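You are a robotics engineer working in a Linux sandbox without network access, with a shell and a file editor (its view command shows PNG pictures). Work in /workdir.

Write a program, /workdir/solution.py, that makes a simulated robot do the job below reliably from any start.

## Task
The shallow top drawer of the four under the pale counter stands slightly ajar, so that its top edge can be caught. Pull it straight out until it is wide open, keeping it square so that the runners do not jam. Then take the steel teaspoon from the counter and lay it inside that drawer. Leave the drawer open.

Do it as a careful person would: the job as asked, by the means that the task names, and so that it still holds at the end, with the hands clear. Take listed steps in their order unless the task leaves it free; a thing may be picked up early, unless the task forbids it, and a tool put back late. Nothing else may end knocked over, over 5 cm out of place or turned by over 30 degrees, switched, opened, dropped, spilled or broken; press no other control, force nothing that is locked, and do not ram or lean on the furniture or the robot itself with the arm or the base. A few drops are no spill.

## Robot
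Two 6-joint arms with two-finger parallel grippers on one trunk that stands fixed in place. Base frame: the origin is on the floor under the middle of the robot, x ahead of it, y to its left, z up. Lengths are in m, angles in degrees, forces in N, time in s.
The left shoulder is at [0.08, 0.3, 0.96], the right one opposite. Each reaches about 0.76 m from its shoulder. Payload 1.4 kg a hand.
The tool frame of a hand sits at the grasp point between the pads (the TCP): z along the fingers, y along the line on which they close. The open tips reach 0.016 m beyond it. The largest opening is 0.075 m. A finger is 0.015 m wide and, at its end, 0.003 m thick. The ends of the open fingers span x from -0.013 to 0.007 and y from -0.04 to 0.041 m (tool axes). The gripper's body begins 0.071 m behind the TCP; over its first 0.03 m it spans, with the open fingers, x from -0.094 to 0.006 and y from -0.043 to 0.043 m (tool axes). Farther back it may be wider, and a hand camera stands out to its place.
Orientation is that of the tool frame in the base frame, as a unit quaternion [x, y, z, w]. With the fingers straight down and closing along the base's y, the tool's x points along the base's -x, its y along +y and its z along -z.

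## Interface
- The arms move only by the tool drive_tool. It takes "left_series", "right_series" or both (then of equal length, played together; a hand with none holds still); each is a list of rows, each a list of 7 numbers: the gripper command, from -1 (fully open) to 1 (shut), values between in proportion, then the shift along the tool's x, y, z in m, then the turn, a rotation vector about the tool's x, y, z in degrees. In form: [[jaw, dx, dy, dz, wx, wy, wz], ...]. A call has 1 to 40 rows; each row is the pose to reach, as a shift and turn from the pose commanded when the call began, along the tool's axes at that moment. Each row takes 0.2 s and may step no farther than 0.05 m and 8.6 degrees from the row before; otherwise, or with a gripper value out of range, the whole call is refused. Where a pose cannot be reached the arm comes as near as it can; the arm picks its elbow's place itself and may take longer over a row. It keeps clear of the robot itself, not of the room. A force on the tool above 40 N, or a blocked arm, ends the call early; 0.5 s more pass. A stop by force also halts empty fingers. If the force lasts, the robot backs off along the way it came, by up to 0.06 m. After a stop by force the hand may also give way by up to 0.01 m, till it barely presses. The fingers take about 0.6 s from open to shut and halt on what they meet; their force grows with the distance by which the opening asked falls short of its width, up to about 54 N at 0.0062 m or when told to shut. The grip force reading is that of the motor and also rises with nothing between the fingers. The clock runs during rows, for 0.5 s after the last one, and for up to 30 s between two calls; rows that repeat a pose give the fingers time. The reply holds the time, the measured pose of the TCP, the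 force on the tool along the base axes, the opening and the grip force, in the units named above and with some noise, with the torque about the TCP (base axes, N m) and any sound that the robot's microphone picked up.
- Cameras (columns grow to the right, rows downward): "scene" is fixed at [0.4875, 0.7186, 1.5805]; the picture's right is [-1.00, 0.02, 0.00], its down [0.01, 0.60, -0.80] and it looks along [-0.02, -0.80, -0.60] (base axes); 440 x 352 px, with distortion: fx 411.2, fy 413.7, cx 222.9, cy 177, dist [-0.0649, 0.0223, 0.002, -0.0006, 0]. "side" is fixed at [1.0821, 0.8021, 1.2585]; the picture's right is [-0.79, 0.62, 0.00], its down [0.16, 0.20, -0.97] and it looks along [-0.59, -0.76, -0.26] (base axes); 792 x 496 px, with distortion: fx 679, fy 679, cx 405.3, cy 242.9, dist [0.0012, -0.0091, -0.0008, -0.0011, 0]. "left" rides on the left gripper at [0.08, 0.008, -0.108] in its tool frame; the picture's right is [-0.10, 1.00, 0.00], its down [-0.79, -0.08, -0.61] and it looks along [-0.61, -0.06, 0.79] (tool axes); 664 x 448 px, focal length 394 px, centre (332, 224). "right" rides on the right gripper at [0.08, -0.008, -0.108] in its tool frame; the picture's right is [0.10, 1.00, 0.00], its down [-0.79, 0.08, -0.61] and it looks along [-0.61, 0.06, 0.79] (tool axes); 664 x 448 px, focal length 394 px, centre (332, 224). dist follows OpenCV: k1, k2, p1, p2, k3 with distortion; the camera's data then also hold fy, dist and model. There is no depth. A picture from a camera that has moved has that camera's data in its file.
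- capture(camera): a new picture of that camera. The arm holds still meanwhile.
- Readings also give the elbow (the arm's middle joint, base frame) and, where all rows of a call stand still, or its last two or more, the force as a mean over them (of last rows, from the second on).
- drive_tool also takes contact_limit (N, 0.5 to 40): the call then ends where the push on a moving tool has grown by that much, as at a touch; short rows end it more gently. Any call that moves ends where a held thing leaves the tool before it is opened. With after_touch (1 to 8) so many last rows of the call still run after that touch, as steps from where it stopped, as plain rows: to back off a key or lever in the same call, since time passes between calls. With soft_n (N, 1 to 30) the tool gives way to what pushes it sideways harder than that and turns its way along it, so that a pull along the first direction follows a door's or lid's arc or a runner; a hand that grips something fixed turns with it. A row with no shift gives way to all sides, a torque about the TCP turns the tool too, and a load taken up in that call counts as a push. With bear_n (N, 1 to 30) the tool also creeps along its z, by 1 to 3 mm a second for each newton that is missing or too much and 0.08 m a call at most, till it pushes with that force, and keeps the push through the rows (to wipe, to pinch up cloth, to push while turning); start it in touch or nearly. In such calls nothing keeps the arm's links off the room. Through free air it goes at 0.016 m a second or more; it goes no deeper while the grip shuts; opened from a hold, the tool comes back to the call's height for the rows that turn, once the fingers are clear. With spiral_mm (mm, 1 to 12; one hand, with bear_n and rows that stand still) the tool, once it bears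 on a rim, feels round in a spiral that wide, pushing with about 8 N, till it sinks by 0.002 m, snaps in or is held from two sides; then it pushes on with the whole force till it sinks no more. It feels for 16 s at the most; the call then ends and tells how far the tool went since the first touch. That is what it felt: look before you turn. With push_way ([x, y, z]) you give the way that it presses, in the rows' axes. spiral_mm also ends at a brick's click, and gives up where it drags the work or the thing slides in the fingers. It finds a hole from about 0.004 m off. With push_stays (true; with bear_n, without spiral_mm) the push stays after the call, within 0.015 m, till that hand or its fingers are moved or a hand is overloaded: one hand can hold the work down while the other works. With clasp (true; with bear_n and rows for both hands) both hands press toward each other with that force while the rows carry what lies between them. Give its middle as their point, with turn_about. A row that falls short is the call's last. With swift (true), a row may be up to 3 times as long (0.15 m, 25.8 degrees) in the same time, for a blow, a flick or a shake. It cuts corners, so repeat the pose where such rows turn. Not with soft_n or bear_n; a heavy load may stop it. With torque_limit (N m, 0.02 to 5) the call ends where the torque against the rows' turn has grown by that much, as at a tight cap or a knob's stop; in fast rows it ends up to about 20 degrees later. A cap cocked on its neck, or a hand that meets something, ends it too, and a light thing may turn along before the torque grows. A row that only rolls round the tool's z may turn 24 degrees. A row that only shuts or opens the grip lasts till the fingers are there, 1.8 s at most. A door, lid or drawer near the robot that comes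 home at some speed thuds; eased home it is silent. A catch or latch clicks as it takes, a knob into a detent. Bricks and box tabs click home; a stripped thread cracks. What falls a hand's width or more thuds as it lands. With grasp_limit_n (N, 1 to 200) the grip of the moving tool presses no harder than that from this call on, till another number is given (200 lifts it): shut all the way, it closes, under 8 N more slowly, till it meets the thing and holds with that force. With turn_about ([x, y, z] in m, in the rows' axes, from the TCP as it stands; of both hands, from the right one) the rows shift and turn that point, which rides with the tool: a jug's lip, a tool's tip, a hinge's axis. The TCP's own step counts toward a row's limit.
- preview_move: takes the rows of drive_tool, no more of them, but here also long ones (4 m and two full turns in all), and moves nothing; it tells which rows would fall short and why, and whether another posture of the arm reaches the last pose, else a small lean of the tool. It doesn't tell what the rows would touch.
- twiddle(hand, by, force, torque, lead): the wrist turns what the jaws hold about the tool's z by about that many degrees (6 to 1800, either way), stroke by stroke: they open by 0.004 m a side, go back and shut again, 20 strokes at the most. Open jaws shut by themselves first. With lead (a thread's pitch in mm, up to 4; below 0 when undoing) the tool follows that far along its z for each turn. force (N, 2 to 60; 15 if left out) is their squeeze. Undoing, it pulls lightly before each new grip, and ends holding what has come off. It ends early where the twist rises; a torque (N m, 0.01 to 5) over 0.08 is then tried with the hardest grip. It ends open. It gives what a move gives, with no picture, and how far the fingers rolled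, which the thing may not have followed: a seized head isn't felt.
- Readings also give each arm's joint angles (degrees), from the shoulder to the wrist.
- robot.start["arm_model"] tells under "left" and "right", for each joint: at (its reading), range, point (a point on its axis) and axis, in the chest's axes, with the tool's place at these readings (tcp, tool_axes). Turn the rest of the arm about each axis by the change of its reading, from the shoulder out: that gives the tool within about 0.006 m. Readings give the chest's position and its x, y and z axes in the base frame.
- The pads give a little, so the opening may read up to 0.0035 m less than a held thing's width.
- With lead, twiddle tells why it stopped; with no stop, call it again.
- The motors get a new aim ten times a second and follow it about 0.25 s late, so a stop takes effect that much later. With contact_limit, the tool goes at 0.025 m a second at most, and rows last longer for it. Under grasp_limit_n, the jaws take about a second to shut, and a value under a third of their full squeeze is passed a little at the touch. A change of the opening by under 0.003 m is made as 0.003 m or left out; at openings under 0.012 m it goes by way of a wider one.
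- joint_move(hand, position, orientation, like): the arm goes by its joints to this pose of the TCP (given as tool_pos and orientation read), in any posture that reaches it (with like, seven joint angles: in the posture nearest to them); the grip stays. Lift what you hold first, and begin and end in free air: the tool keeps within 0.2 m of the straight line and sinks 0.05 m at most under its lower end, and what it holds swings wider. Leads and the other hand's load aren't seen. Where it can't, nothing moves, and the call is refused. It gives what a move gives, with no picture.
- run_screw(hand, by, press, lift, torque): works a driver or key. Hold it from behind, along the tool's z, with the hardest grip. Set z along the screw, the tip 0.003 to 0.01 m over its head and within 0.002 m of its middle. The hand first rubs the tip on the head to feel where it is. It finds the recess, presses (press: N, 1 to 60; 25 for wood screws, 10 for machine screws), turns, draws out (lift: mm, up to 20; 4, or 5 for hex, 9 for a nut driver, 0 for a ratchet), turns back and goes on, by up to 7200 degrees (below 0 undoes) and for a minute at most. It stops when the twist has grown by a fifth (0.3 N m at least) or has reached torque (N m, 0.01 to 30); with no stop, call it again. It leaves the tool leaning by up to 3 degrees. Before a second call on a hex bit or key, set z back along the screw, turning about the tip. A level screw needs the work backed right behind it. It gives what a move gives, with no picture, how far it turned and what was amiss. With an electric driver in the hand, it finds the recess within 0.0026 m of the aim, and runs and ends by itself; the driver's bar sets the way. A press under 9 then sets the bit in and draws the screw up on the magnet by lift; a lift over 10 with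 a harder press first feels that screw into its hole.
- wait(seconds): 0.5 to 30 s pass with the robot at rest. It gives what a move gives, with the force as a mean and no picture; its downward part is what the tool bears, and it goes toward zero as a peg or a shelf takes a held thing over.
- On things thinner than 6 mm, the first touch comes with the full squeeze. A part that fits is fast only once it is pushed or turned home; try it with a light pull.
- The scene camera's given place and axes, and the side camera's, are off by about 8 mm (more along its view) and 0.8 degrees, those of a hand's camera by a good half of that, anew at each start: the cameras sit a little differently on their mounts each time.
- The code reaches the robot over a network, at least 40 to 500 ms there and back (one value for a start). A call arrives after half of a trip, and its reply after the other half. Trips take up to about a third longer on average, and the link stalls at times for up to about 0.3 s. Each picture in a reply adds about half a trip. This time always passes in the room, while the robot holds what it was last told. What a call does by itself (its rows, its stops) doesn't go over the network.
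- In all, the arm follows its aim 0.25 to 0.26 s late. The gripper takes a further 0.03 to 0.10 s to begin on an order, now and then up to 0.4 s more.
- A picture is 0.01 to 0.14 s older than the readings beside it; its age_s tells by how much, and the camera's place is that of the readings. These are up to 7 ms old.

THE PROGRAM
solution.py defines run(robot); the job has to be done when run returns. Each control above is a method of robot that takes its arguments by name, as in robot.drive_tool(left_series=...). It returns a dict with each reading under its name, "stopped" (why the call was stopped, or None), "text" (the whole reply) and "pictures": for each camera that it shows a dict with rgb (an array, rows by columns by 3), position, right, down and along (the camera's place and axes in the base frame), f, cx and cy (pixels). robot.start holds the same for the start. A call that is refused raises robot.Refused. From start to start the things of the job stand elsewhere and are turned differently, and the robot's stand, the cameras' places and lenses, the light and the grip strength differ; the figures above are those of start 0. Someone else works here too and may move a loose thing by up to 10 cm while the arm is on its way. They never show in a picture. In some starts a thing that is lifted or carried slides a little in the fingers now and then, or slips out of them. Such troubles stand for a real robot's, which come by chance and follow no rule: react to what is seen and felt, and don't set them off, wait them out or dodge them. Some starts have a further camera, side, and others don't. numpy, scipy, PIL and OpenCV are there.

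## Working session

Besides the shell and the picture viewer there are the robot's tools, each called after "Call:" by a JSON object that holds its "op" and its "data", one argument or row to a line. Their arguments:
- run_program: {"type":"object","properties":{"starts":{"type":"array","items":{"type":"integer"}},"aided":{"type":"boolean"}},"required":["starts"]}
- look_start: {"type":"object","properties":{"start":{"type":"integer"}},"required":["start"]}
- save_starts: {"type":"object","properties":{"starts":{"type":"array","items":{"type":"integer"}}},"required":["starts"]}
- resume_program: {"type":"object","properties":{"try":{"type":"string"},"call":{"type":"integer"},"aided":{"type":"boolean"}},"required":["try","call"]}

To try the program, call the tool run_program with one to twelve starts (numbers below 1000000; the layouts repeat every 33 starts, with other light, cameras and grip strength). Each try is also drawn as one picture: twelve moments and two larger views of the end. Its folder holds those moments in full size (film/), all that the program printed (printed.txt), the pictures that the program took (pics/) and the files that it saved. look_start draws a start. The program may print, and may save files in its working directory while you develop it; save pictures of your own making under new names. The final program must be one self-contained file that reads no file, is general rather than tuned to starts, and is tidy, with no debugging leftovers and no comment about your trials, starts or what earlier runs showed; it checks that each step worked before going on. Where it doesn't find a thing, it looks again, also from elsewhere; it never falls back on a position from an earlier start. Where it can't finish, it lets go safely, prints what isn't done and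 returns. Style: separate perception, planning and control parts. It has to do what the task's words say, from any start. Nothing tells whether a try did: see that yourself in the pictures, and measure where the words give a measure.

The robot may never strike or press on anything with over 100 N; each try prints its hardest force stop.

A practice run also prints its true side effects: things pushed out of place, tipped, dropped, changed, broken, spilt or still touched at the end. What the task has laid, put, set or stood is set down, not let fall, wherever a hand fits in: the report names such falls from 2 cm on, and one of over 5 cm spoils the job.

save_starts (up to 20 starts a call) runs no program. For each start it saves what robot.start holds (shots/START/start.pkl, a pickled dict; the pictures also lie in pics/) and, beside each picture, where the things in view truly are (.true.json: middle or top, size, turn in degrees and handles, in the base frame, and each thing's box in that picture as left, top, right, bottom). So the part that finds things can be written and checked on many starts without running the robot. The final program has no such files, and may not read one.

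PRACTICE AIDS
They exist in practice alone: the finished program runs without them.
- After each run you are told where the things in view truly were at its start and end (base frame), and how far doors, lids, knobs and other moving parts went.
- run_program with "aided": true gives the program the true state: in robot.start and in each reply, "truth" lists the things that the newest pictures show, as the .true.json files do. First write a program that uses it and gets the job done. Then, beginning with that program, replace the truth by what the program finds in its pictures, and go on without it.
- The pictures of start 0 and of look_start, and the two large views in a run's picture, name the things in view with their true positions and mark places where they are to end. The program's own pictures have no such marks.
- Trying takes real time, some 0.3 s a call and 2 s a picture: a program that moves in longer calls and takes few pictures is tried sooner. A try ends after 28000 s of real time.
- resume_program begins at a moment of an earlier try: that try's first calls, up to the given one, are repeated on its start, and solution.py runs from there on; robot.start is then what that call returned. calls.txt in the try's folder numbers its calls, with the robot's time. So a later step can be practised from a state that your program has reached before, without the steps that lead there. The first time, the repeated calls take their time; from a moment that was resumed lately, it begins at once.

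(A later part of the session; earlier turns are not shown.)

View /workdir/runs/016_start221/film.png

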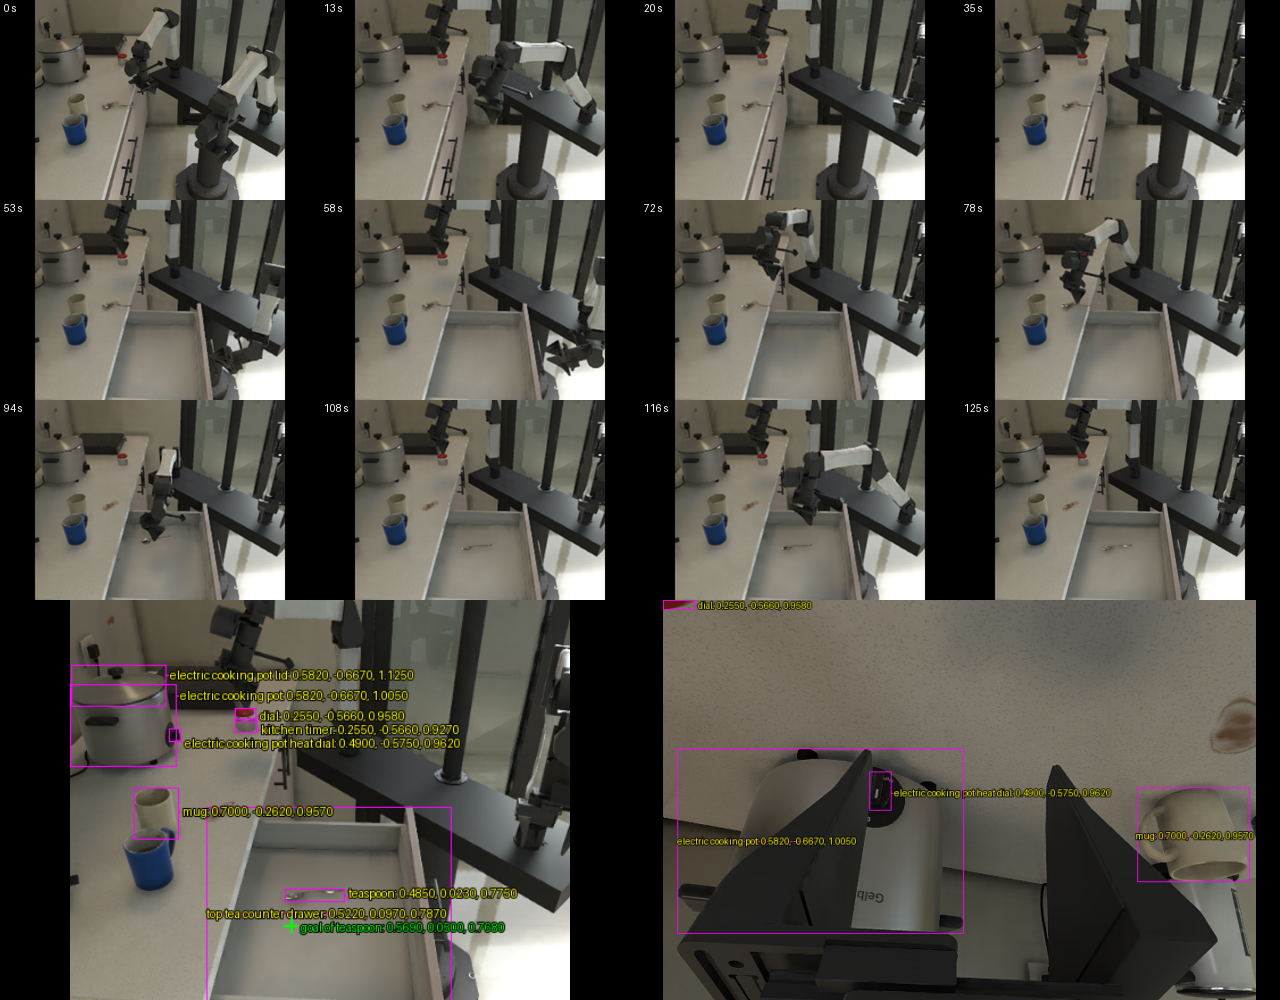

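Call:
{"op": "run_program", "data": {
  "starts": [224,225,226,227,228,229,230,231,232,4711,90210,555555],
  "aided": false
}}

```text
start 224: the program ran to its end; ended at 133 s after 67 calls; force stops 0; side effects: none; picture: runs/017_start224/film.png
truly, at the start (base frame, m): top tea counter drawer middle [0.851, -0.161, 0.787], slid to 0.05 (shut 0.0, open 0.475); teaspoon middle [0.616, -0.163, 0.917], turned 19.0 degrees; kitchen timer middle [0.325, -0.566, 0.927], turned -135.0 degrees; dial middle [0.325, -0.566, 0.958], turned to 0.0 degrees (shut 0.0, open 355.0); electric cooking pot heat dial middle [0.561, -0.575, 0.962], turned to 210.0 degrees (shut 210.0, open 0.0); left tea counter cupboard door middle [0.385, -0.418, 0.515], turned to 0.0 degrees (shut 0.0, open 94.0)
truly, at the end (base frame, m): top tea counter drawer middle [0.562, 0.128, 0.787], slid to 0.4588 (shut 0.0, open 0.475); teaspoon middle [0.554, 0.015, 0.775], turned 5.0 degrees; top tea counter drawer inside top [0.609, 0.081, 0.768], turned -135.0 degrees; dial middle [0.325, -0.566, 0.958], turned to 0.0 degrees (shut 0.0, open 355.0); kitchen timer middle [0.325, -0.566, 0.927], turned -135.0 degrees; electric cooking pot heat dial middle [0.561, -0.575, 0.962], turned to 210.0 degrees (shut 210.0, open 0.0); electric cooking pot lid middle [0.653, -0.667, 1.125], turned -135.0 degrees; electric cooking pot middle [0.653, -0.667, 1.005], turned -135.0 degrees
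truly, parts that move: top tea counter drawer slides from 0 (shut) to 475 (open) mm: 50 at the start, 50 to 458.8 on the way, 458.8 at the end; dial turns from 0 (shut) to 355 (open) degrees: 0 at the start, 0 to 0 on the way, 0 at the end; electric cooking pot heat dial turns from 210 (shut) to 0 (open) degrees: 210 at the start, 210 to 210 on the way, 210 at the end; left tea counter cupboard door turns from 0 (shut) to 94 (open) degrees: 0 at the start, 0 to 0 on the way, 0 at the end; second tea counter drawer slides from 0 (shut) to 475 (open) mm: 0 at the start, 0 to 0 on the way, 0 at the end; kettle switch turns from 0 (shut) to 14 (open) degrees: 0 at the start, 0 to 0 on the way, 0 at the end; third tea counter drawer slides from 0 (shut) to 475 (open) mm: 0 at the start, 0 to 0 on the way, 0 at the end
Done: the top drawer is wide open and the teaspoon lies in it.

start 225: the program ran to its end; ended at 126 s after 58 calls; force stops 0; side effects: none; picture: runs/017_start225/film.png
truly, at the start (base frame, m): top tea counter drawer middle [0.851, -0.161, 0.787], slid to 0.05 (shut 0.0, open 0.475); teaspoon middle [0.614, -0.346, 0.917], turned -159.0 degrees; kitchen timer middle [0.325, -0.566, 0.927], turned -135.0 degrees; dial middle [0.325, -0.566, 0.958], turned to 0.0 degrees (shut 0.0, open 355.0); electric cooking pot heat dial middle [0.561, -0.575, 0.962], turned to 210.0 degrees (shut 210.0, open 0.0); left tea counter cupboard door middle [0.385, -0.418, 0.515], turned to 0.0 degrees (shut 0.0, open 94.0)
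truly, at the end (base frame, m): top tea counter drawer middle [0.563, 0.127, 0.787], slid to 0.4575 (shut 0.0, open 0.475); teaspoon middle [0.534, -0.018, 0.775], turned -176.0 degrees; top tea counter drawer inside top [0.61, 0.08, 0.768], turned -135.0 degrees; dial middle [0.325, -0.566, 0.958], turned to 0.0 degrees (shut 0.0, open 355.0); kitchen timer middle [0.325, -0.566, 0.927], turned -135.0 degrees; electric cooking pot heat dial middle [0.561, -0.575, 0.962], turned to 210.0 degrees (shut 210.0, open 0.0); electric cooking pot lid middle [0.653, -0.667, 1.125], turned -135.0 degrees; electric cooking pot middle [0.653, -0.667, 1.005], turned -135.0 degrees
truly, parts that move: top tea counter drawer slides from 0 (shut) to 475 (open) mm: 50 at the start, 50 to 457.5 on the way, 457.5 at the end; dial turns from 0 (shut) to 355 (open) degrees: 0 at the start, 0 to 0 on the way, 0 at the end; electric cooking pot heat dial turns from 210 (shut) to 0 (open) degrees: 210 at the start, 210 to 210 on the way, 210 at the end; left tea counter cupboard door turns from 0 (shut) to 94 (open) degrees: 0 at the start, 0 to 0 on the way, 0 at the end; second tea counter drawer slides from 0 (shut) to 475 (open) mm: 0 at the start, 0 to 0 on the way, 0 at the end; kettle switch turns from 0 (shut) to 14 (open) degrees: 0 at the start, 0 to 0 on the way, 0 at the end; third tea counter drawer slides from 0 (shut) to 475 (open) mm: 0 at the start, 0 to 0 on the way, 0 at the end
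Done: the top drawer is wide open and the teaspoon lies in it.

start 226: the program ran to its end; ended at 152 s after 74 calls; force stops 0; side effects: none; picture: runs/017_start226/film.png
truly, at the start (base frame, m): top tea counter drawer middle [0.851, -0.161, 0.787], slid to 0.05 (shut 0.0, open 0.475); teaspoon middle [0.454, -0.406, 0.917], turned -166.0 degrees; kitchen timer middle [0.325, -0.566, 0.927], turned -135.0 degrees; dial middle [0.325, -0.566, 0.958], turned to 0.0 degrees (shut 0.0, open 355.0); mug middle [0.63, -0.403, 0.957], turned -115.0 degrees; electric cooking pot heat dial middle [0.561, -0.575, 0.962], turned to 210.0 degrees (shut 210.0, open 0.0); left tea counter cupboard door middle [0.385, -0.418, 0.515], turned to 0.0 degrees (shut 0.0, open 94.0); mug middle [0.7, -0.261, 0.957], turned -155.0 degrees
truly, at the end (base frame, m): top tea counter drawer middle [0.561, 0.129, 0.787], slid to 0.46 (shut 0.0, open 0.475); teaspoon middle [0.556, 0.002, 0.775], turned -165.0 degrees; top tea counter drawer inside top [0.608, 0.082, 0.768], turned -135.0 degrees; dial middle [0.325, -0.566, 0.958], turned to 0.0 degrees (shut 0.0, open 355.0); kitchen timer middle [0.325, -0.566, 0.927], turned -135.0 degrees; electric cooking pot heat dial middle [0.561, -0.575, 0.962], turned to 210.0 degrees (shut 210.0, open 0.0); mug middle [0.63, -0.403, 0.957], turned -115.0 degrees; electric cooking pot lid middle [0.653, -0.667, 1.125], turned -135.0 degrees; electric cooking pot middle [0.653, -0.667, 1.005], turned -135.0 degrees; mug middle [0.7, -0.261, 0.957], turned -155.0 degrees
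truly, parts that move: top tea counter drawer slides from 0 (shut) to 475 (open) mm: 50 at the start, 50 to 460 on the way, 460 at the end; dial turns from 0 (shut) to 355 (open) degrees: 0 at the start, 0 to 0 on the way, 0 at the end; electric cooking pot heat dial turns from 210 (shut) to 0 (open) degrees: 210 at the start, 210 to 210 on the way, 210 at the end; left tea counter cupboard door turns from 0 (shut) to 94 (open) degrees: 0 at the start, 0 to 0 on the way, 0 at the end; second tea counter drawer slides from 0 (shut) to 475 (open) mm: 0 at the start, 0 to 0 on the way, 0 at the end; kettle switch turns from 0 (shut) to 14 (open) degrees: 0 at the start, 0 to 0 on the way, 0 at the end; third tea counter drawer slides from 0 (shut) to 475 (open) mm: 0 at the start, 0 to 0 on the way, 0 at the end; induction plate heat dial turns from 210 (shut) to 0 (open) degrees: 210 at the start, 210 to 210 on the way, 210 at the end
Done: the top drawer is wide open and the teaspoon lies in it.

start 227: the program ran to its end; ended at 128 s after 64 calls; force stops 0; side effects: none; picture: runs/017_start227/film.png
truly, at the start (base frame, m): top tea counter drawer middle [0.851, -0.161, 0.787], slid to 0.05 (shut 0.0, open 0.475); teaspoon middle [0.477, -0.418, 0.917], turned -60.0 degrees; kitchen timer middle [0.325, -0.566, 0.927], turned -135.0 degrees; dial middle [0.325, -0.566, 0.958], turned to 0.0 degrees (shut 0.0, open 355.0); mug middle [0.65, -0.383, 0.957], turned -115.0 degrees; electric cooking pot heat dial middle [0.561, -0.575, 0.962], turned to 210.0 degrees (shut 210.0, open 0.0); left tea counter cupboard door middle [0.385, -0.418, 0.515], turned to 0.0 degrees (shut 0.0, open 94.0); mug middle [0.721, -0.241, 0.957],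 turned -155.0 degrees
truly, at the end (base frame, m): top tea counter drawer middle [0.563, 0.127, 0.787], slid to 0.4579 (shut 0.0, open 0.475); teaspoon middle [0.512, -0.025, 0.775], turned -32.0 degrees; top tea counter drawer inside top [0.61, 0.081, 0.768], turned -135.0 degrees; dial middle [0.325, -0.566, 0.958], turned to 0.0 degrees (shut 0.0, open 355.0); kitchen timer middle [0.325, -0.566, 0.927], turned -135.0 degrees; electric cooking pot heat dial middle [0.561, -0.575, 0.962], turned to 210.0 degrees (shut 210.0, open 0.0); mug middle [0.65, -0.383, 0.957], turned -115.0 degrees; electric cooking pot lid middle [0.653, -0.667, 1.125], turned -135.0 degrees; electric cooking pot middle [0.653, -0.667, 1.005], turned -135.0 degrees
truly, parts that move: top tea counter drawer slides from 0 (shut) to 475 (open) mm: 50 at the start, 50 to 457.9 on the way, 457.9 at the end; dial turns from 0 (shut) to 355 (open) degrees: 0 at the start, 0 to 0 on the way, 0 at the end; electric cooking pot heat dial turns from 210 (shut) to 0 (open) degrees: 210 at the start, 210 to 210 on the way, 210 at the end; left tea counter cupboard door turns from 0 (shut) to 94 (open) degrees: 0 at the start, 0 to 0 on the way, 0 at the end; second tea counter drawer slides from 0 (shut) to 475 (open) mm: 0 at the start, 0 to 0 on the way, 0 at the end; kettle switch turns from 0 (shut) to 14 (open) degrees: 0 at the start, 0 to 0 on the way, 0 at the end; third tea counter drawer slides from 0 (shut) to 475 (open) mm: 0 at the start, 0 to 0 on the way, 0 at the end
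Done: the top drawer is wide open and the teaspoon lies in it.

start 228: the program ran to its end; ended at 149 s after 68 calls; force stops 0; side effects: none; picture: runs/017_start228/film.png
truly, at the start (base frame, m): top tea counter drawer middle [0.922, -0.161, 0.787], slid to 0.05 (shut 0.0, open 0.475); teaspoon middle [0.482, -0.396, 0.917], turned 177.0 degrees; kitchen timer middle [0.396, -0.566, 0.927], turned -135.0 degrees; dial middle [0.396, -0.566, 0.958], turned to 0.0 degrees (shut 0.0, open 355.0); mug middle [0.683, -0.421, 0.957], turned -115.0 degrees; electric cooking pot heat dial middle [0.631, -0.575, 0.962], turned to 210.0 degrees (shut 210.0, open 0.0); mug middle [0.753, -0.279, 0.957], turned -155.0 degrees; left tea counter cupboard door middle [0.455, -0.418, 0.515], turned to 0.0 degrees (shut 0.0, open 94.0)
truly, at the end (base frame, m): top tea counter drawer middle [0.634, 0.126, 0.787], slid to 0.4565 (shut 0.0, open 0.475); teaspoon middle [0.525, 0.029, 0.775], turned 154.0 degrees; top tea counter drawer inside top [0.681, 0.08, 0.768], turned -135.0 degrees; dial middle [0.396, -0.566, 0.958], turned to 0.0 degrees (shut 0.0, open 355.0); kitchen timer middle [0.396, -0.566, 0.927], turned -135.0 degrees; electric cooking pot heat dial middle [0.631, -0.575, 0.962], turned to 210.0 degrees (shut 210.0, open 0.0); mug middle [0.683, -0.421, 0.957], turned -115.0 degrees
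truly, parts that move: top tea counter drawer slides from 0 (shut) to 475 (open) mm: 50 at the start, 50 to 456.5 on the way, 456.5 at the end; dial turns from 0 (shut) to 355 (open) degrees: 0 at the start, 0 to 0 on the way, 0 at the end; electric cooking pot heat dial turns from 210 (shut) to 0 (open) degrees: 210 at the start, 210 to 210 on the way, 210 at the end; left tea counter cupboard door turns from 0 (shut) to 94 (open) degrees: 0 at the start, 0 to 0 on the way, 0 at the end; second tea counter drawer slides from 0 (shut) to 475 (open) mm: 0 at the start, 0 to 0 on the way, 0 at the end; kettle switch turns from 0 (shut) to 14 (open) degrees: 0 at the start, 0 to 0 on the way, 0 at the end; third tea counter drawer slides from 0 (shut) to 475 (open) mm: 0 at the start, 0 to 0 on the way, 0 at the end; induction plate heat dial turns from 210 (shut) to 0 (open) degrees: 210 at the start, 210 to 210 on the way, 210 at the end
Done: the top drawer is wide open and the teaspoon lies in it.

start 229: the program ran to its end; ended at 129 s after 61 calls; force stops 0; side effects: none; picture: runs/017_start229/film.png
truly, at the start (base frame, m): top tea counter drawer middle [0.922, -0.161, 0.787], slid to 0.05 (shut 0.0, open 0.475); teaspoon middle [0.651, -0.211, 0.917], turned -146.0 degrees; kitchen timer middle [0.396, -0.566, 0.927], turned -135.0 degrees; dial middle [0.396, -0.566, 0.958], turned to 0.0 degrees (shut 0.0, open 355.0); electric cooking pot heat dial middle [0.631, -0.575, 0.962], turned to 210.0 degrees (shut 210.0, open 0.0); left tea counter cupboard door middle [0.455, -0.418, 0.515], turned to 0.0 degrees (shut 0.0, open 94.0); mug middle [0.82, -0.283, 0.957], turned -115.0 degrees
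truly, at the end (base frame, m): top tea counter drawer middle [0.632, 0.129, 0.787], slid to 0.4603 (shut 0.0, open 0.475); teaspoon middle [0.547, 0.04, 0.775], turned -169.0 degrees; top tea counter drawer inside top [0.679, 0.082, 0.768], turned -135.0 degrees; dial middle [0.396, -0.566, 0.958], turned to 0.0 degrees (shut 0.0, open 355.0); kitchen timer middle [0.396, -0.566, 0.927], turned -135.0 degrees; electric cooking pot heat dial middle [0.631, -0.575, 0.962], turned to 210.0 degrees (shut 210.0, open 0.0)
truly, parts that move: top tea counter drawer slides from 0 (shut) to 475 (open) mm: 50 at the start, 50 to 460.3 on the way, 460.3 at the end; dial turns from 0 (shut) to 355 (open) degrees: 0 at the start, 0 to 0 on the way, 0 at the end; electric cooking pot heat dial turns from 210 (shut) to 0 (open) degrees: 210 at the start, 210 to 210 on the way, 210 at the end; left tea counter cupboard door turns from 0 (shut) to 94 (open) degrees: 0 at the start, 0 to 0 on the way, 0 at the end; second tea counter drawer slides from 0 (shut) to 475 (open) mm: 0 at the start, 0 to 0 on the way, 0 at the end; kettle switch turns from 0 (shut) to 14 (open) degrees: 0 at the start, 0 to 0 on the way, 0 at the end; third tea counter drawer slides from 0 (shut) to 475 (open) mm: 0 at the start, 0 to 0 on the way, 0 at the end
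Done: the top drawer is wide open and the teaspoon lies in it.

start 230: the program ran to its end; ended at 123 s after 60 calls; force stops 0; side effects: none; picture: runs/017_start230/film.png
truly, at the start (base frame, m): top tea counter drawer middle [0.886, -0.196, 0.787], slid to 0.05 (shut 0.0, open 0.475); teaspoon middle [0.563, -0.27, 0.917], turned 49.0 degrees; kitchen timer middle [0.361, -0.601, 0.927], turned -135.0 degrees; dial middle [0.361, -0.601, 0.958], turned to 0.0 degrees (shut 0.0, open 355.0); mug middle [0.707, -0.31, 0.957], turned -115.0 degrees; electric cooking pot heat dial middle [0.596, -0.61, 0.962], turned to 210.0 degrees (shut 210.0, open 0.0); left tea counter cupboard door middle [0.42, -0.454, 0.515], turned to 0.0 degrees (shut 0.0, open 94.0); mug middle [0.777, -0.169, 0.957], turned -155.0 degrees
truly, at the end (base frame, m): top tea counter drawer middle [0.597, 0.093, 0.787], slid to 0.4592 (shut 0.0, open 0.475); teaspoon middle [0.506, 0.056, 0.775], turned 9.0 degrees; top tea counter drawer inside top [0.644, 0.046, 0.768], turned -135.0 degrees; dial middle [0.361, -0.601, 0.958], turned to 0.0 degrees (shut 0.0, open 355.0); kitchen timer middle [0.361, -0.601, 0.927], turned -135.0 degrees; electric cooking pot heat dial middle [0.596, -0.61, 0.962], turned to 210.0 degrees (shut 210.0, open 0.0); mug middle [0.707, -0.31, 0.957], turned -115.0 degrees; electric cooking pot lid middle [0.688, -0.702, 1.125], turned -135.0 degrees
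truly, parts that move: top tea counter drawer slides from 0 (shut) to 475 (open) mm: 50 at the start, 50 to 459.2 on the way, 459.2 at the end; dial turns from 0 (shut) to 355 (open) degrees: 0 at the start, 0 to 0 on the way, 0 at the end; electric cooking pot heat dial turns from 210 (shut) to 0 (open) degrees: 210 at the start, 210 to 210 on the way, 210 at the end; left tea counter cupboard door turns from 0 (shut) to 94 (open) degrees: 0 at the start, 0 to 0 on the way, 0 at the end; second tea counter drawer slides from 0 (shut) to 475 (open) mm: 0 at the start, 0 to 0 on the way, 0 at the end; kettle switch turns from 0 (shut) to 14 (open) degrees: 0 at the start, 0 to 0 on the way, 0 at the end; third tea counter drawer slides from 0 (shut) to 475 (open) mm: 0 at the start, 0 to 0 on the way, 0 at the end
Done: the top drawer is wide open and the teaspoon lies in it.

start 231: the program ran to its end; ended at 115 s after 59 calls; force stops 0; side effects: none; picture: runs/017_start231/film.png
truly, at the start (base frame, m): top tea counter drawer middle [0.886, -0.196, 0.787], slid to 0.05 (shut 0.0, open 0.475); teaspoon middle [0.626, -0.267, 0.917], turned -86.0 degrees; kitchen timer middle [0.361, -0.601, 0.927], turned -135.0 degrees; dial middle [0.361, -0.601, 0.958], turned to 0.0 degrees (shut 0.0, open 355.0); electric cooking pot heat dial middle [0.596, -0.61, 0.962], turned to 210.0 degrees (shut 210.0, open 0.0); mug middle [0.771, -0.332, 0.957], turned -115.0 degrees; left tea counter cupboard door middle [0.42, -0.454, 0.515], turned to 0.0 degrees (shut 0.0, open 94.0)
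truly, at the end (base frame, m): top tea counter drawer middle [0.598, 0.093, 0.787], slid to 0.4587 (shut 0.0, open 0.475); teaspoon middle [0.548, -0.071, 0.775], turned -50.0 degrees; top tea counter drawer inside top [0.644, 0.046, 0.768], turned -135.0 degrees; dial middle [0.361, -0.601, 0.958], turned to 0.0 degrees (shut 0.0, open 355.0); kitchen timer middle [0.361, -0.601, 0.927], turned -135.0 degrees; electric cooking pot heat dial middle [0.596, -0.61, 0.962], turned to 210.0 degrees (shut 210.0, open 0.0)
truly, parts that move: top tea counter drawer slides from 0 (shut) to 475 (open) mm: 50 at the start, 50 to 458.7 on the way, 458.7 at the end; dial turns from 0 (shut) to 355 (open) degrees: 0 at the start, 0 to 0 on the way, 0 at the end; electric cooking pot heat dial turns from 210 (shut) to 0 (open) degrees: 210 at the start, 210 to 210 on the way, 210 at the end; left tea counter cupboard door turns from 0 (shut) to 94 (open) degrees: 0 at the start, 0 to 0 on the way, 0 at the end; second tea counter drawer slides from 0 (shut) to 475 (open) mm: 0 at the start, 0 to 0 on the way, 0 at the end; kettle switch turns from 0 (shut) to 14 (open) degrees: 0 at the start, 0 to 0 on the way, 0 at the end; third tea counter drawer slides from 0 (shut) to 475 (open) mm: 0 at the start, 0 to 0 on the way, 0 at the end
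Done: the top drawer is wide open and the teaspoon lies in it.

start 232: the program ran to its end; ended at 167 s after 82 calls; force stops 0; side effects: none; picture: runs/017_start232/film.png
truly, at the start (base frame, m): top tea counter drawer middle [0.851, -0.161, 0.787], slid to 0.05 (shut 0.0, open 0.475); teaspoon middle [0.629, -0.165, 0.917], turned -155.0 degrees; kitchen timer middle [0.325, -0.566, 0.927], turned -135.0 degrees; dial middle [0.325, -0.566, 0.958], turned to 0.0 degrees (shut 0.0, open 355.0); electric cooking pot heat dial middle [0.561, -0.575, 0.962], turned to 210.0 degrees (shut 210.0, open 0.0); left tea counter cupboard door middle [0.385, -0.418, 0.515], turned to 0.0 degrees (shut 0.0, open 94.0)
truly, at the end (base frame, m): top tea counter drawer middle [0.562, 0.128, 0.787], slid to 0.4583 (shut 0.0, open 0.475); teaspoon middle [0.515, -0.022, 0.775], turned -80.0 degrees; top tea counter drawer inside top [0.609, 0.081, 0.768], turned -135.0 degrees; dial middle [0.325, -0.566, 0.958], turned to 0.0 degrees (shut 0.0, open 355.0); kitchen timer middle [0.325, -0.566, 0.927], turned -135.0 degrees; electric cooking pot heat dial middle [0.561, -0.575, 0.962], turned to 210.0 degrees (shut 210.0, open 0.0); electric cooking pot lid middle [0.653, -0.667, 1.125], turned -135.0 degrees; electric cooking pot middle [0.653, -0.667, 1.005], turned -135.0 degrees
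truly, parts that move: top tea counter drawer slides from 0 (shut) to 475 (open) mm: 50 at the start, 50 to 458.3 on the way, 458.3 at the end; dial turns from 0 (shut) to 355 (open) degrees: 0 at the start, 0 to 0 on the way, 0 at the end; electric cooking pot heat dial turns from 210 (shut) to 0 (open) degrees: 210 at the start, 210 to 210 on the way, 210 at the end; left tea counter cupboard door turns from 0 (shut) to 94 (open) degrees: 0 at the start, 0 to 0 on the way, 0 at the end; second tea counter drawer slides from 0 (shut) to 475 (open) mm: 0 at the start, 0 to 0 on the way, 0 at the end; kettle switch turns from 0 (shut) to 14 (open) degrees: 0 at the start, 0 to 0 on the way, 0 at the end; third tea counter drawer slides from 0 (shut) to 475 (open) mm: 0 at the start, 0 to 0 on the way, 0 at the end
Done: the top drawer is wide open and the teaspoon lies in it.

start 4711: the program ran to its end; ended at 153 s after 72 calls; force stops 0; side effects: none; picture: runs/017_start4711/film.png
truly, at the start (base frame, m): top tea counter drawer middle [0.886, -0.196, 0.787], slid to 0.05 (shut 0.0, open 0.475); teaspoon middle [0.618, -0.283, 0.917], turned -48.0 degrees; kitchen timer middle [0.361, -0.601, 0.927], turned -135.0 degrees; dial middle [0.361, -0.601, 0.958], turned to 0.0 degrees (shut 0.0, open 355.0); electric cooking pot heat dial middle [0.596, -0.61, 0.962], turned to 210.0 degrees (shut 210.0, open 0.0); left tea counter cupboard door middle [0.42, -0.454, 0.515], turned to 0.0 degrees (shut 0.0, open 94.0); mug middle [0.816, -0.288, 0.957], turned -115.0 degrees
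truly, at the end (base frame, m): top tea counter drawer middle [0.595, 0.095, 0.787], slid to 0.4623 (shut 0.0, open 0.475); teaspoon middle [0.542, -0.074, 0.775], turned -46.0 degrees; top tea counter drawer inside top [0.642, 0.048, 0.768], turned -135.0 degrees; dial middle [0.361, -0.601, 0.958], turned to 0.0 degrees (shut 0.0, open 355.0); kitchen timer middle [0.361, -0.601, 0.927], turned -135.0 degrees; electric cooking pot heat dial middle [0.596, -0.61, 0.962], turned to 210.0 degrees (shut 210.0, open 0.0)
truly, parts that move: top tea counter drawer slides from 0 (shut) to 475 (open) mm: 50 at the start, 50 to 462.3 on the way, 462.3 at the end; dial turns from 0 (shut) to 355 (open) degrees: 0 at the start, 0 to 0 on the way, 0 at the end; electric cooking pot heat dial turns from 210 (shut) to 0 (open) degrees: 210 at the start, 210 to 210 on the way, 210 at the end; left tea counter cupboard door turns from 0 (shut) to 94 (open) degrees: 0 at the start, 0 to 0 on the way, 0 at the end; second tea counter drawer slides from 0 (shut) to 475 (open) mm: 0 at the start, 0 to 0 on the way, 0 at the end; kettle switch turns from 0 (shut) to 14 (open) degrees: 0 at the start, 0 to 0 on the way, 0 at the end; third tea counter drawer slides from 0 (shut) to 475 (open) mm: 0 at the start, 0 to 0 on the way, 0 at the end
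Done: the top drawer is wide open and the teaspoon lies in it.

start 90210: the program ran to its end; ended at 127 s after 60 calls; force stops 0; side effects: none; picture: runs/017_start90210/film.png
truly, at the start (base frame, m): top tea counter drawer middle [0.886, -0.126, 0.787], slid to 0.05 (shut 0.0, open 0.475); teaspoon middle [0.697, -0.134, 0.917], turned -106.0 degrees; kitchen timer middle [0.361, -0.53, 0.927], turned -135.0 degrees; dial middle [0.361, -0.53, 0.958], turned to 0.0 degrees (shut 0.0, open 355.0); electric cooking pot heat dial middle [0.596, -0.539, 0.962], turned to 210.0 degrees (shut 210.0, open 0.0); left tea counter cupboard door middle [0.42, -0.383, 0.515], turned to 0.0 degrees (shut 0.0, open 94.0)
truly, at the end (base frame, m): top tea counter drawer middle [0.599, 0.162, 0.787], slid to 0.4572 (shut 0.0, open 0.475); teaspoon middle [0.628, 0.071, 0.775], turned -160.0 degrees; top tea counter drawer inside top [0.645, 0.115, 0.768], turned -135.0 degrees; dial middle [0.361, -0.53, 0.958], turned to 0.0 degrees (shut 0.0, open 355.0); kitchen timer middle [0.361, -0.53, 0.927], turned -135.0 degrees; electric cooking pot heat dial middle [0.596, -0.539, 0.962], turned to 210.0 degrees (shut 210.0, open 0.0); electric cooking pot lid middle [0.688, -0.631, 1.125], turned -135.0 degrees; electric cooking pot middle [0.688, -0.631, 1.005], turned -135.0 degrees; induction plate heat dial middle [0.155, -0.805, 0.947], turned to 210.0 degrees (shut 210.0, open 0.0)
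truly, parts that move: top tea counter drawer slides from 0 (shut) to 475 (open) mm: 50 at the start, 50 to 457.2 on the way, 457.2 at the end; dial turns from 0 (shut) to 355 (open) degrees: 0 at the start, 0 to 0 on the way, 0 at the end; electric cooking pot heat dial turns from 210 (shut) to 0 (open) degrees: 210 at the start, 210 to 210 on the way, 210 at the end; left tea counter cupboard door turns from 0 (shut) to 94 (open) degrees: 0 at the start, 0 to 0 on the way, 0 at the end; induction plate heat dial turns from 210 (shut) to 0 (open) degrees: 210 at the start, 210 to 210 on the way, 210 at the end; second tea counter drawer slides from 0 (shut) to 475 (open) mm: 0 at the start, 0 to 0 on the way, 0 at the end; kettle switch turns from 0 (shut) to 14 (open) degrees: 0 at the start, 0 to 0 on the way, 0 at the end; third tea counter drawer slides from 0 (shut) to 475 (open) mm: 0 at the start, 0 to 0 on the way, 0 at the end
Done: the top drawer is wide open and the teaspoon lies in it.

start 555555: the program ran to its end; ended at 134 s after 58 calls; force stops 0; side effects: none; picture: runs/017_start555555/film.png
truly, at the start (base frame, m): top tea counter drawer middle [0.886, -0.196, 0.787], slid to 0.05 (shut 0.0, open 0.475); teaspoon middle [0.626, -0.267, 0.917], turned -86.0 degrees; kitchen timer middle [0.361, -0.601, 0.927], turned -135.0 degrees; dial middle [0.361, -0.601, 0.958], turned to 0.0 degrees (shut 0.0, open 355.0); electric cooking pot heat dial middle [0.596, -0.61, 0.962], turned to 210.0 degrees (shut 210.0, open 0.0); mug middle [0.771, -0.332, 0.957], turned -115.0 degrees; left tea counter cupboard door middle [0.42, -0.454, 0.515], turned to 0.0 degrees (shut 0.0, open 94.0)
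truly, at the end (base frame, m): top tea counter drawer middle [0.597, 0.093, 0.787], slid to 0.4593 (shut 0.0, open 0.475); teaspoon middle [0.549, -0.07, 0.775], turned -44.0 degrees; top tea counter drawer inside top [0.644, 0.046, 0.768], turned -135.0 degrees; dial middle [0.361, -0.601, 0.958], turned to 0.0 degrees (shut 0.0, open 355.0); kitchen timer middle [0.361, -0.601, 0.927], turned -135.0 degrees; electric cooking pot heat dial middle [0.596, -0.61, 0.962], turned to 210.0 degrees (shut 210.0, open 0.0)
truly, parts that move: top tea counter drawer slides from 0 (shut) to 475 (open) mm: 50 at the start, 49.9 to 459.3 on the way, 459.3 at the end; dial turns from 0 (shut) to 355 (open) degrees: 0 at the start, 0 to 0 on the way, 0 at the end; electric cooking pot heat dial turns from 210 (shut) to 0 (open) degrees: 210 at the start, 210 to 210 on the way, 210 at the end; left tea counter cupboard door turns from 0 (shut) to 94 (open) degrees: 0 at the start, 0 to 0 on the way, 0 at the end; second tea counter drawer slides from 0 (shut) to 475 (open) mm: 0 at the start, 0 to 0 on the way, 0 at the end; kettle switch turns from 0 (shut) to 14 (open) degrees: 0 at the start, 0 to 0 on the way, 0 at the end; third tea counter drawer slides from 0 (shut) to 475 (open) mm: 0 at the start, 0 to 0 on the way, 0 at the end
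Done: the top drawer is wide open and the teaspoon lies in it.
```

```bash
cd /workdir && sed -n '1,3p;40,44p' runs/017_start232/calls.txt | cut -c1-220; echo; for d in runs/015_* runs/016_* runs/017_*; do echo "$d $(grep -c -i 'left the tool' $d/calls.txt) $(grep -c -i 'stop' $d/calls.txt) $(grep -c -i 'thud' $d/calls.txt) $(grep -c capture $d/calls.txt) $(wc -l < $d/calls.txt)"; done | awk '$2>0||$3>0||$4>0||$5>17'; for d in runs/016_* runs/017_*; do cmp -s $d/solution.py solution.py || echo differs $d; done; wc -l solution.py
```

```text
1 3.6 s drive_tool
2 6.8 s drive_tool
3 9.4 s drive_tool
40 84.1 s drive_tool
41 84.9 s drive_tool
42 86.2 s drive_tool
43 88.1 s drive_tool
44 89.4 s drive_tool

runs/015_start201 0 0 0 18 65
runs/015_start205 0 0 0 23 101
runs/015_start208 0 0 0 19 71
runs/015_start210 0 0 0 19 76
runs/016_start213 0 0 0 18 68
runs/016_start218 0 0 0 20 68
runs/016_start222 0 0 0 21 73
runs/017_start224 0 0 0 18 67
runs/017_start226 0 0 0 21 74
runs/017_start228 0 0 0 19 68
runs/017_start232 0 0 0 19 82
runs/017_start4711 0 0 0 19 72
1468 solution.py
```

```bash
cd /workdir && for d in runs/015_start{205,208,210,211} runs/016_* runs/017_*; do printf "%-16s" ${d#runs/}; awk '{printf "%s", ($4=="capture")?"C":"."}' $d/calls.txt | cut -c26-; done; ls runs/017_start232/pics | head -40 | tr '\n' ' '
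```

```text
015_start205    .C..C.C..C.C..........C.C...C..C...........C.C...C..C................C.C..C.
015_start208    .C..C.C..C.C.C..C...C..C...............C.C..C.
015_start210    C..C.C..C..C..........C.C..C..C..............C.C.C.
015_start211    C..C.C.C.C..C..C................C.C..C.
016_start212    C..C.C..C..C.............C.C.C.
016_start213    .C..C.C..C.C.C..C..C................C.C..C.
016_start214    .C..C.C..C...C................C.C..C.
016_start215    C..C.C..C.C................C.C.C.
016_start216    .C..C.C.C..C...C..C................C.C.C.
016_start217    C..C.C..C..C................C.C.C.
016_start218    .C..C.C.C.C..C.C.C..C.C..............C.C.C.
016_start219    .C..C.C..C..C.................C.C.C.
016_start220    C..C.C.C.C..C..C...............C.C..C.
016_start221    .C..C.C..C..C...............C.C.C.
016_start222    C..C.C.C.C..C..C.C.C..C..C................C.C.C.
016_start223    .C..C.C..C.C................C.C..C.
017_start224    .C..C.C..C.C.C..C..C................C.C.C.
017_start225    C..C.C..C.C...............C.C..C.
017_start226    .C..C.C.C.C..C..C.C.C..C..C................C.C.C.
017_start227    .C..C.C.C.C..C..C...............C.C..C.
017_start228    .C..C.C.C.C.C.C..C..C................C.C.C.
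017_start229    ..C..C.C..C..C................C.C.C.
017_start230    .C..C.C..C..C................C.C.C.
017_start231    .C..C.C..C.C...............C.C..C.
017_start232    .C..C.C..C..C..........C.C...C..C.................C.C..C.
017_start4711   ..C..C.C..C...C.C.C..C.C................C.C..C.
017_start555555 C..C.C..C..C..............C.C..C.
017_start90210  .C..C.C..C..C................C.C.C.
000_left.json 000_left.png 000_right.json 000_right.png 000_scene.json 000_scene.png 000_side.json 000_side.png 005_left.json 005_left.png 008_left.json 008_left.png 010_left.json 010_left.png 015_right.json 015_right.png 017_right.json 017_right.png 022_left.json 022_left.png 026_left.json 026_left.png 034_left.json 034_left.png 038_right.json 038_right.png 041_right.json 041_right.png 045_right.json 045_right.png 048_right.json 048_right.png 062_right.json 062_right.png 065_right.json 065_right.png 070_left.json 070_left.png 074_left.json 074_left.png 
```

View /workdir/runs/017_start232/film.png

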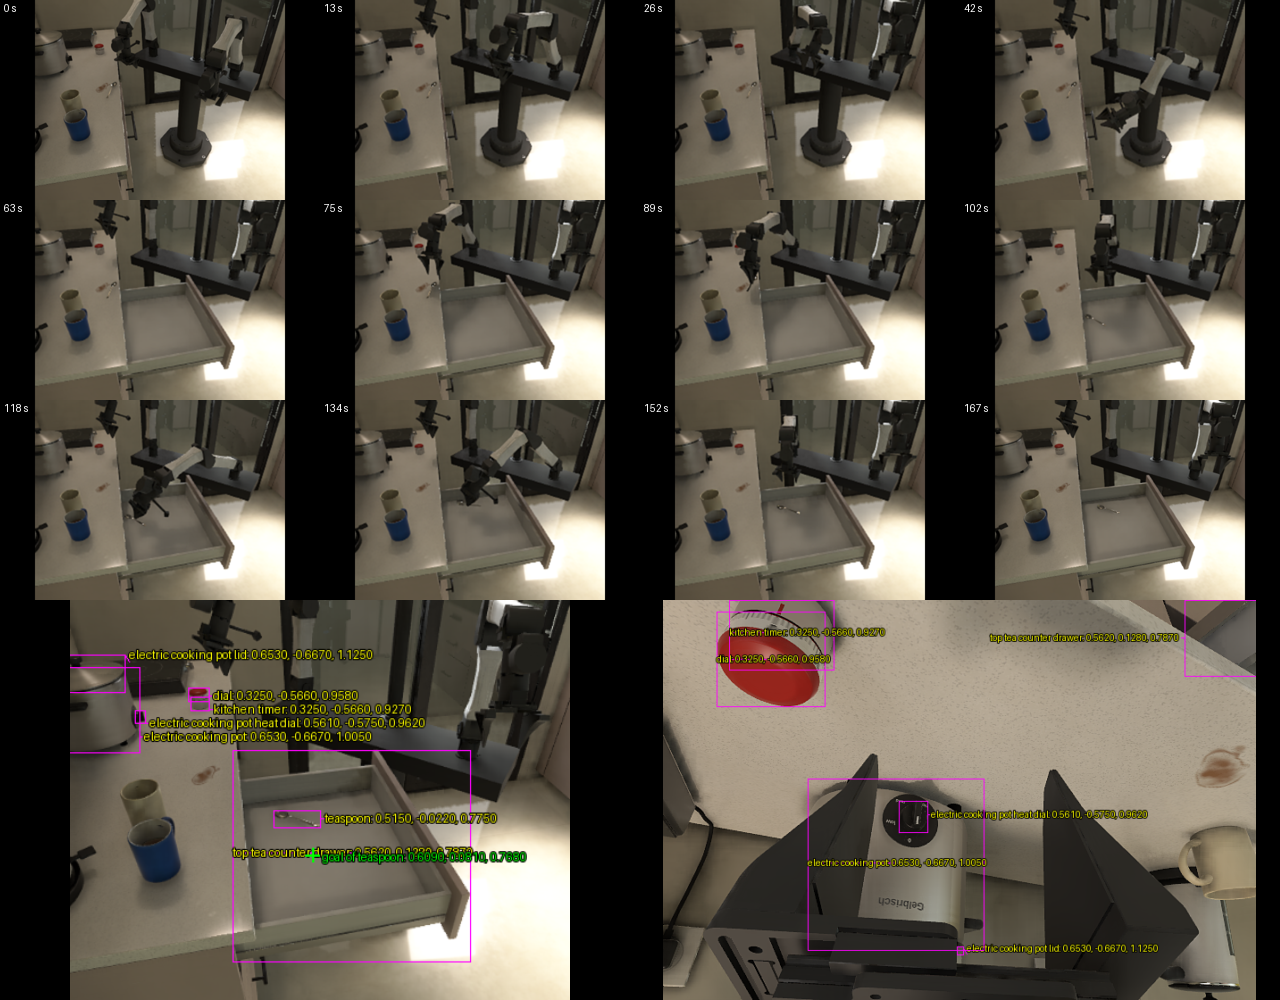

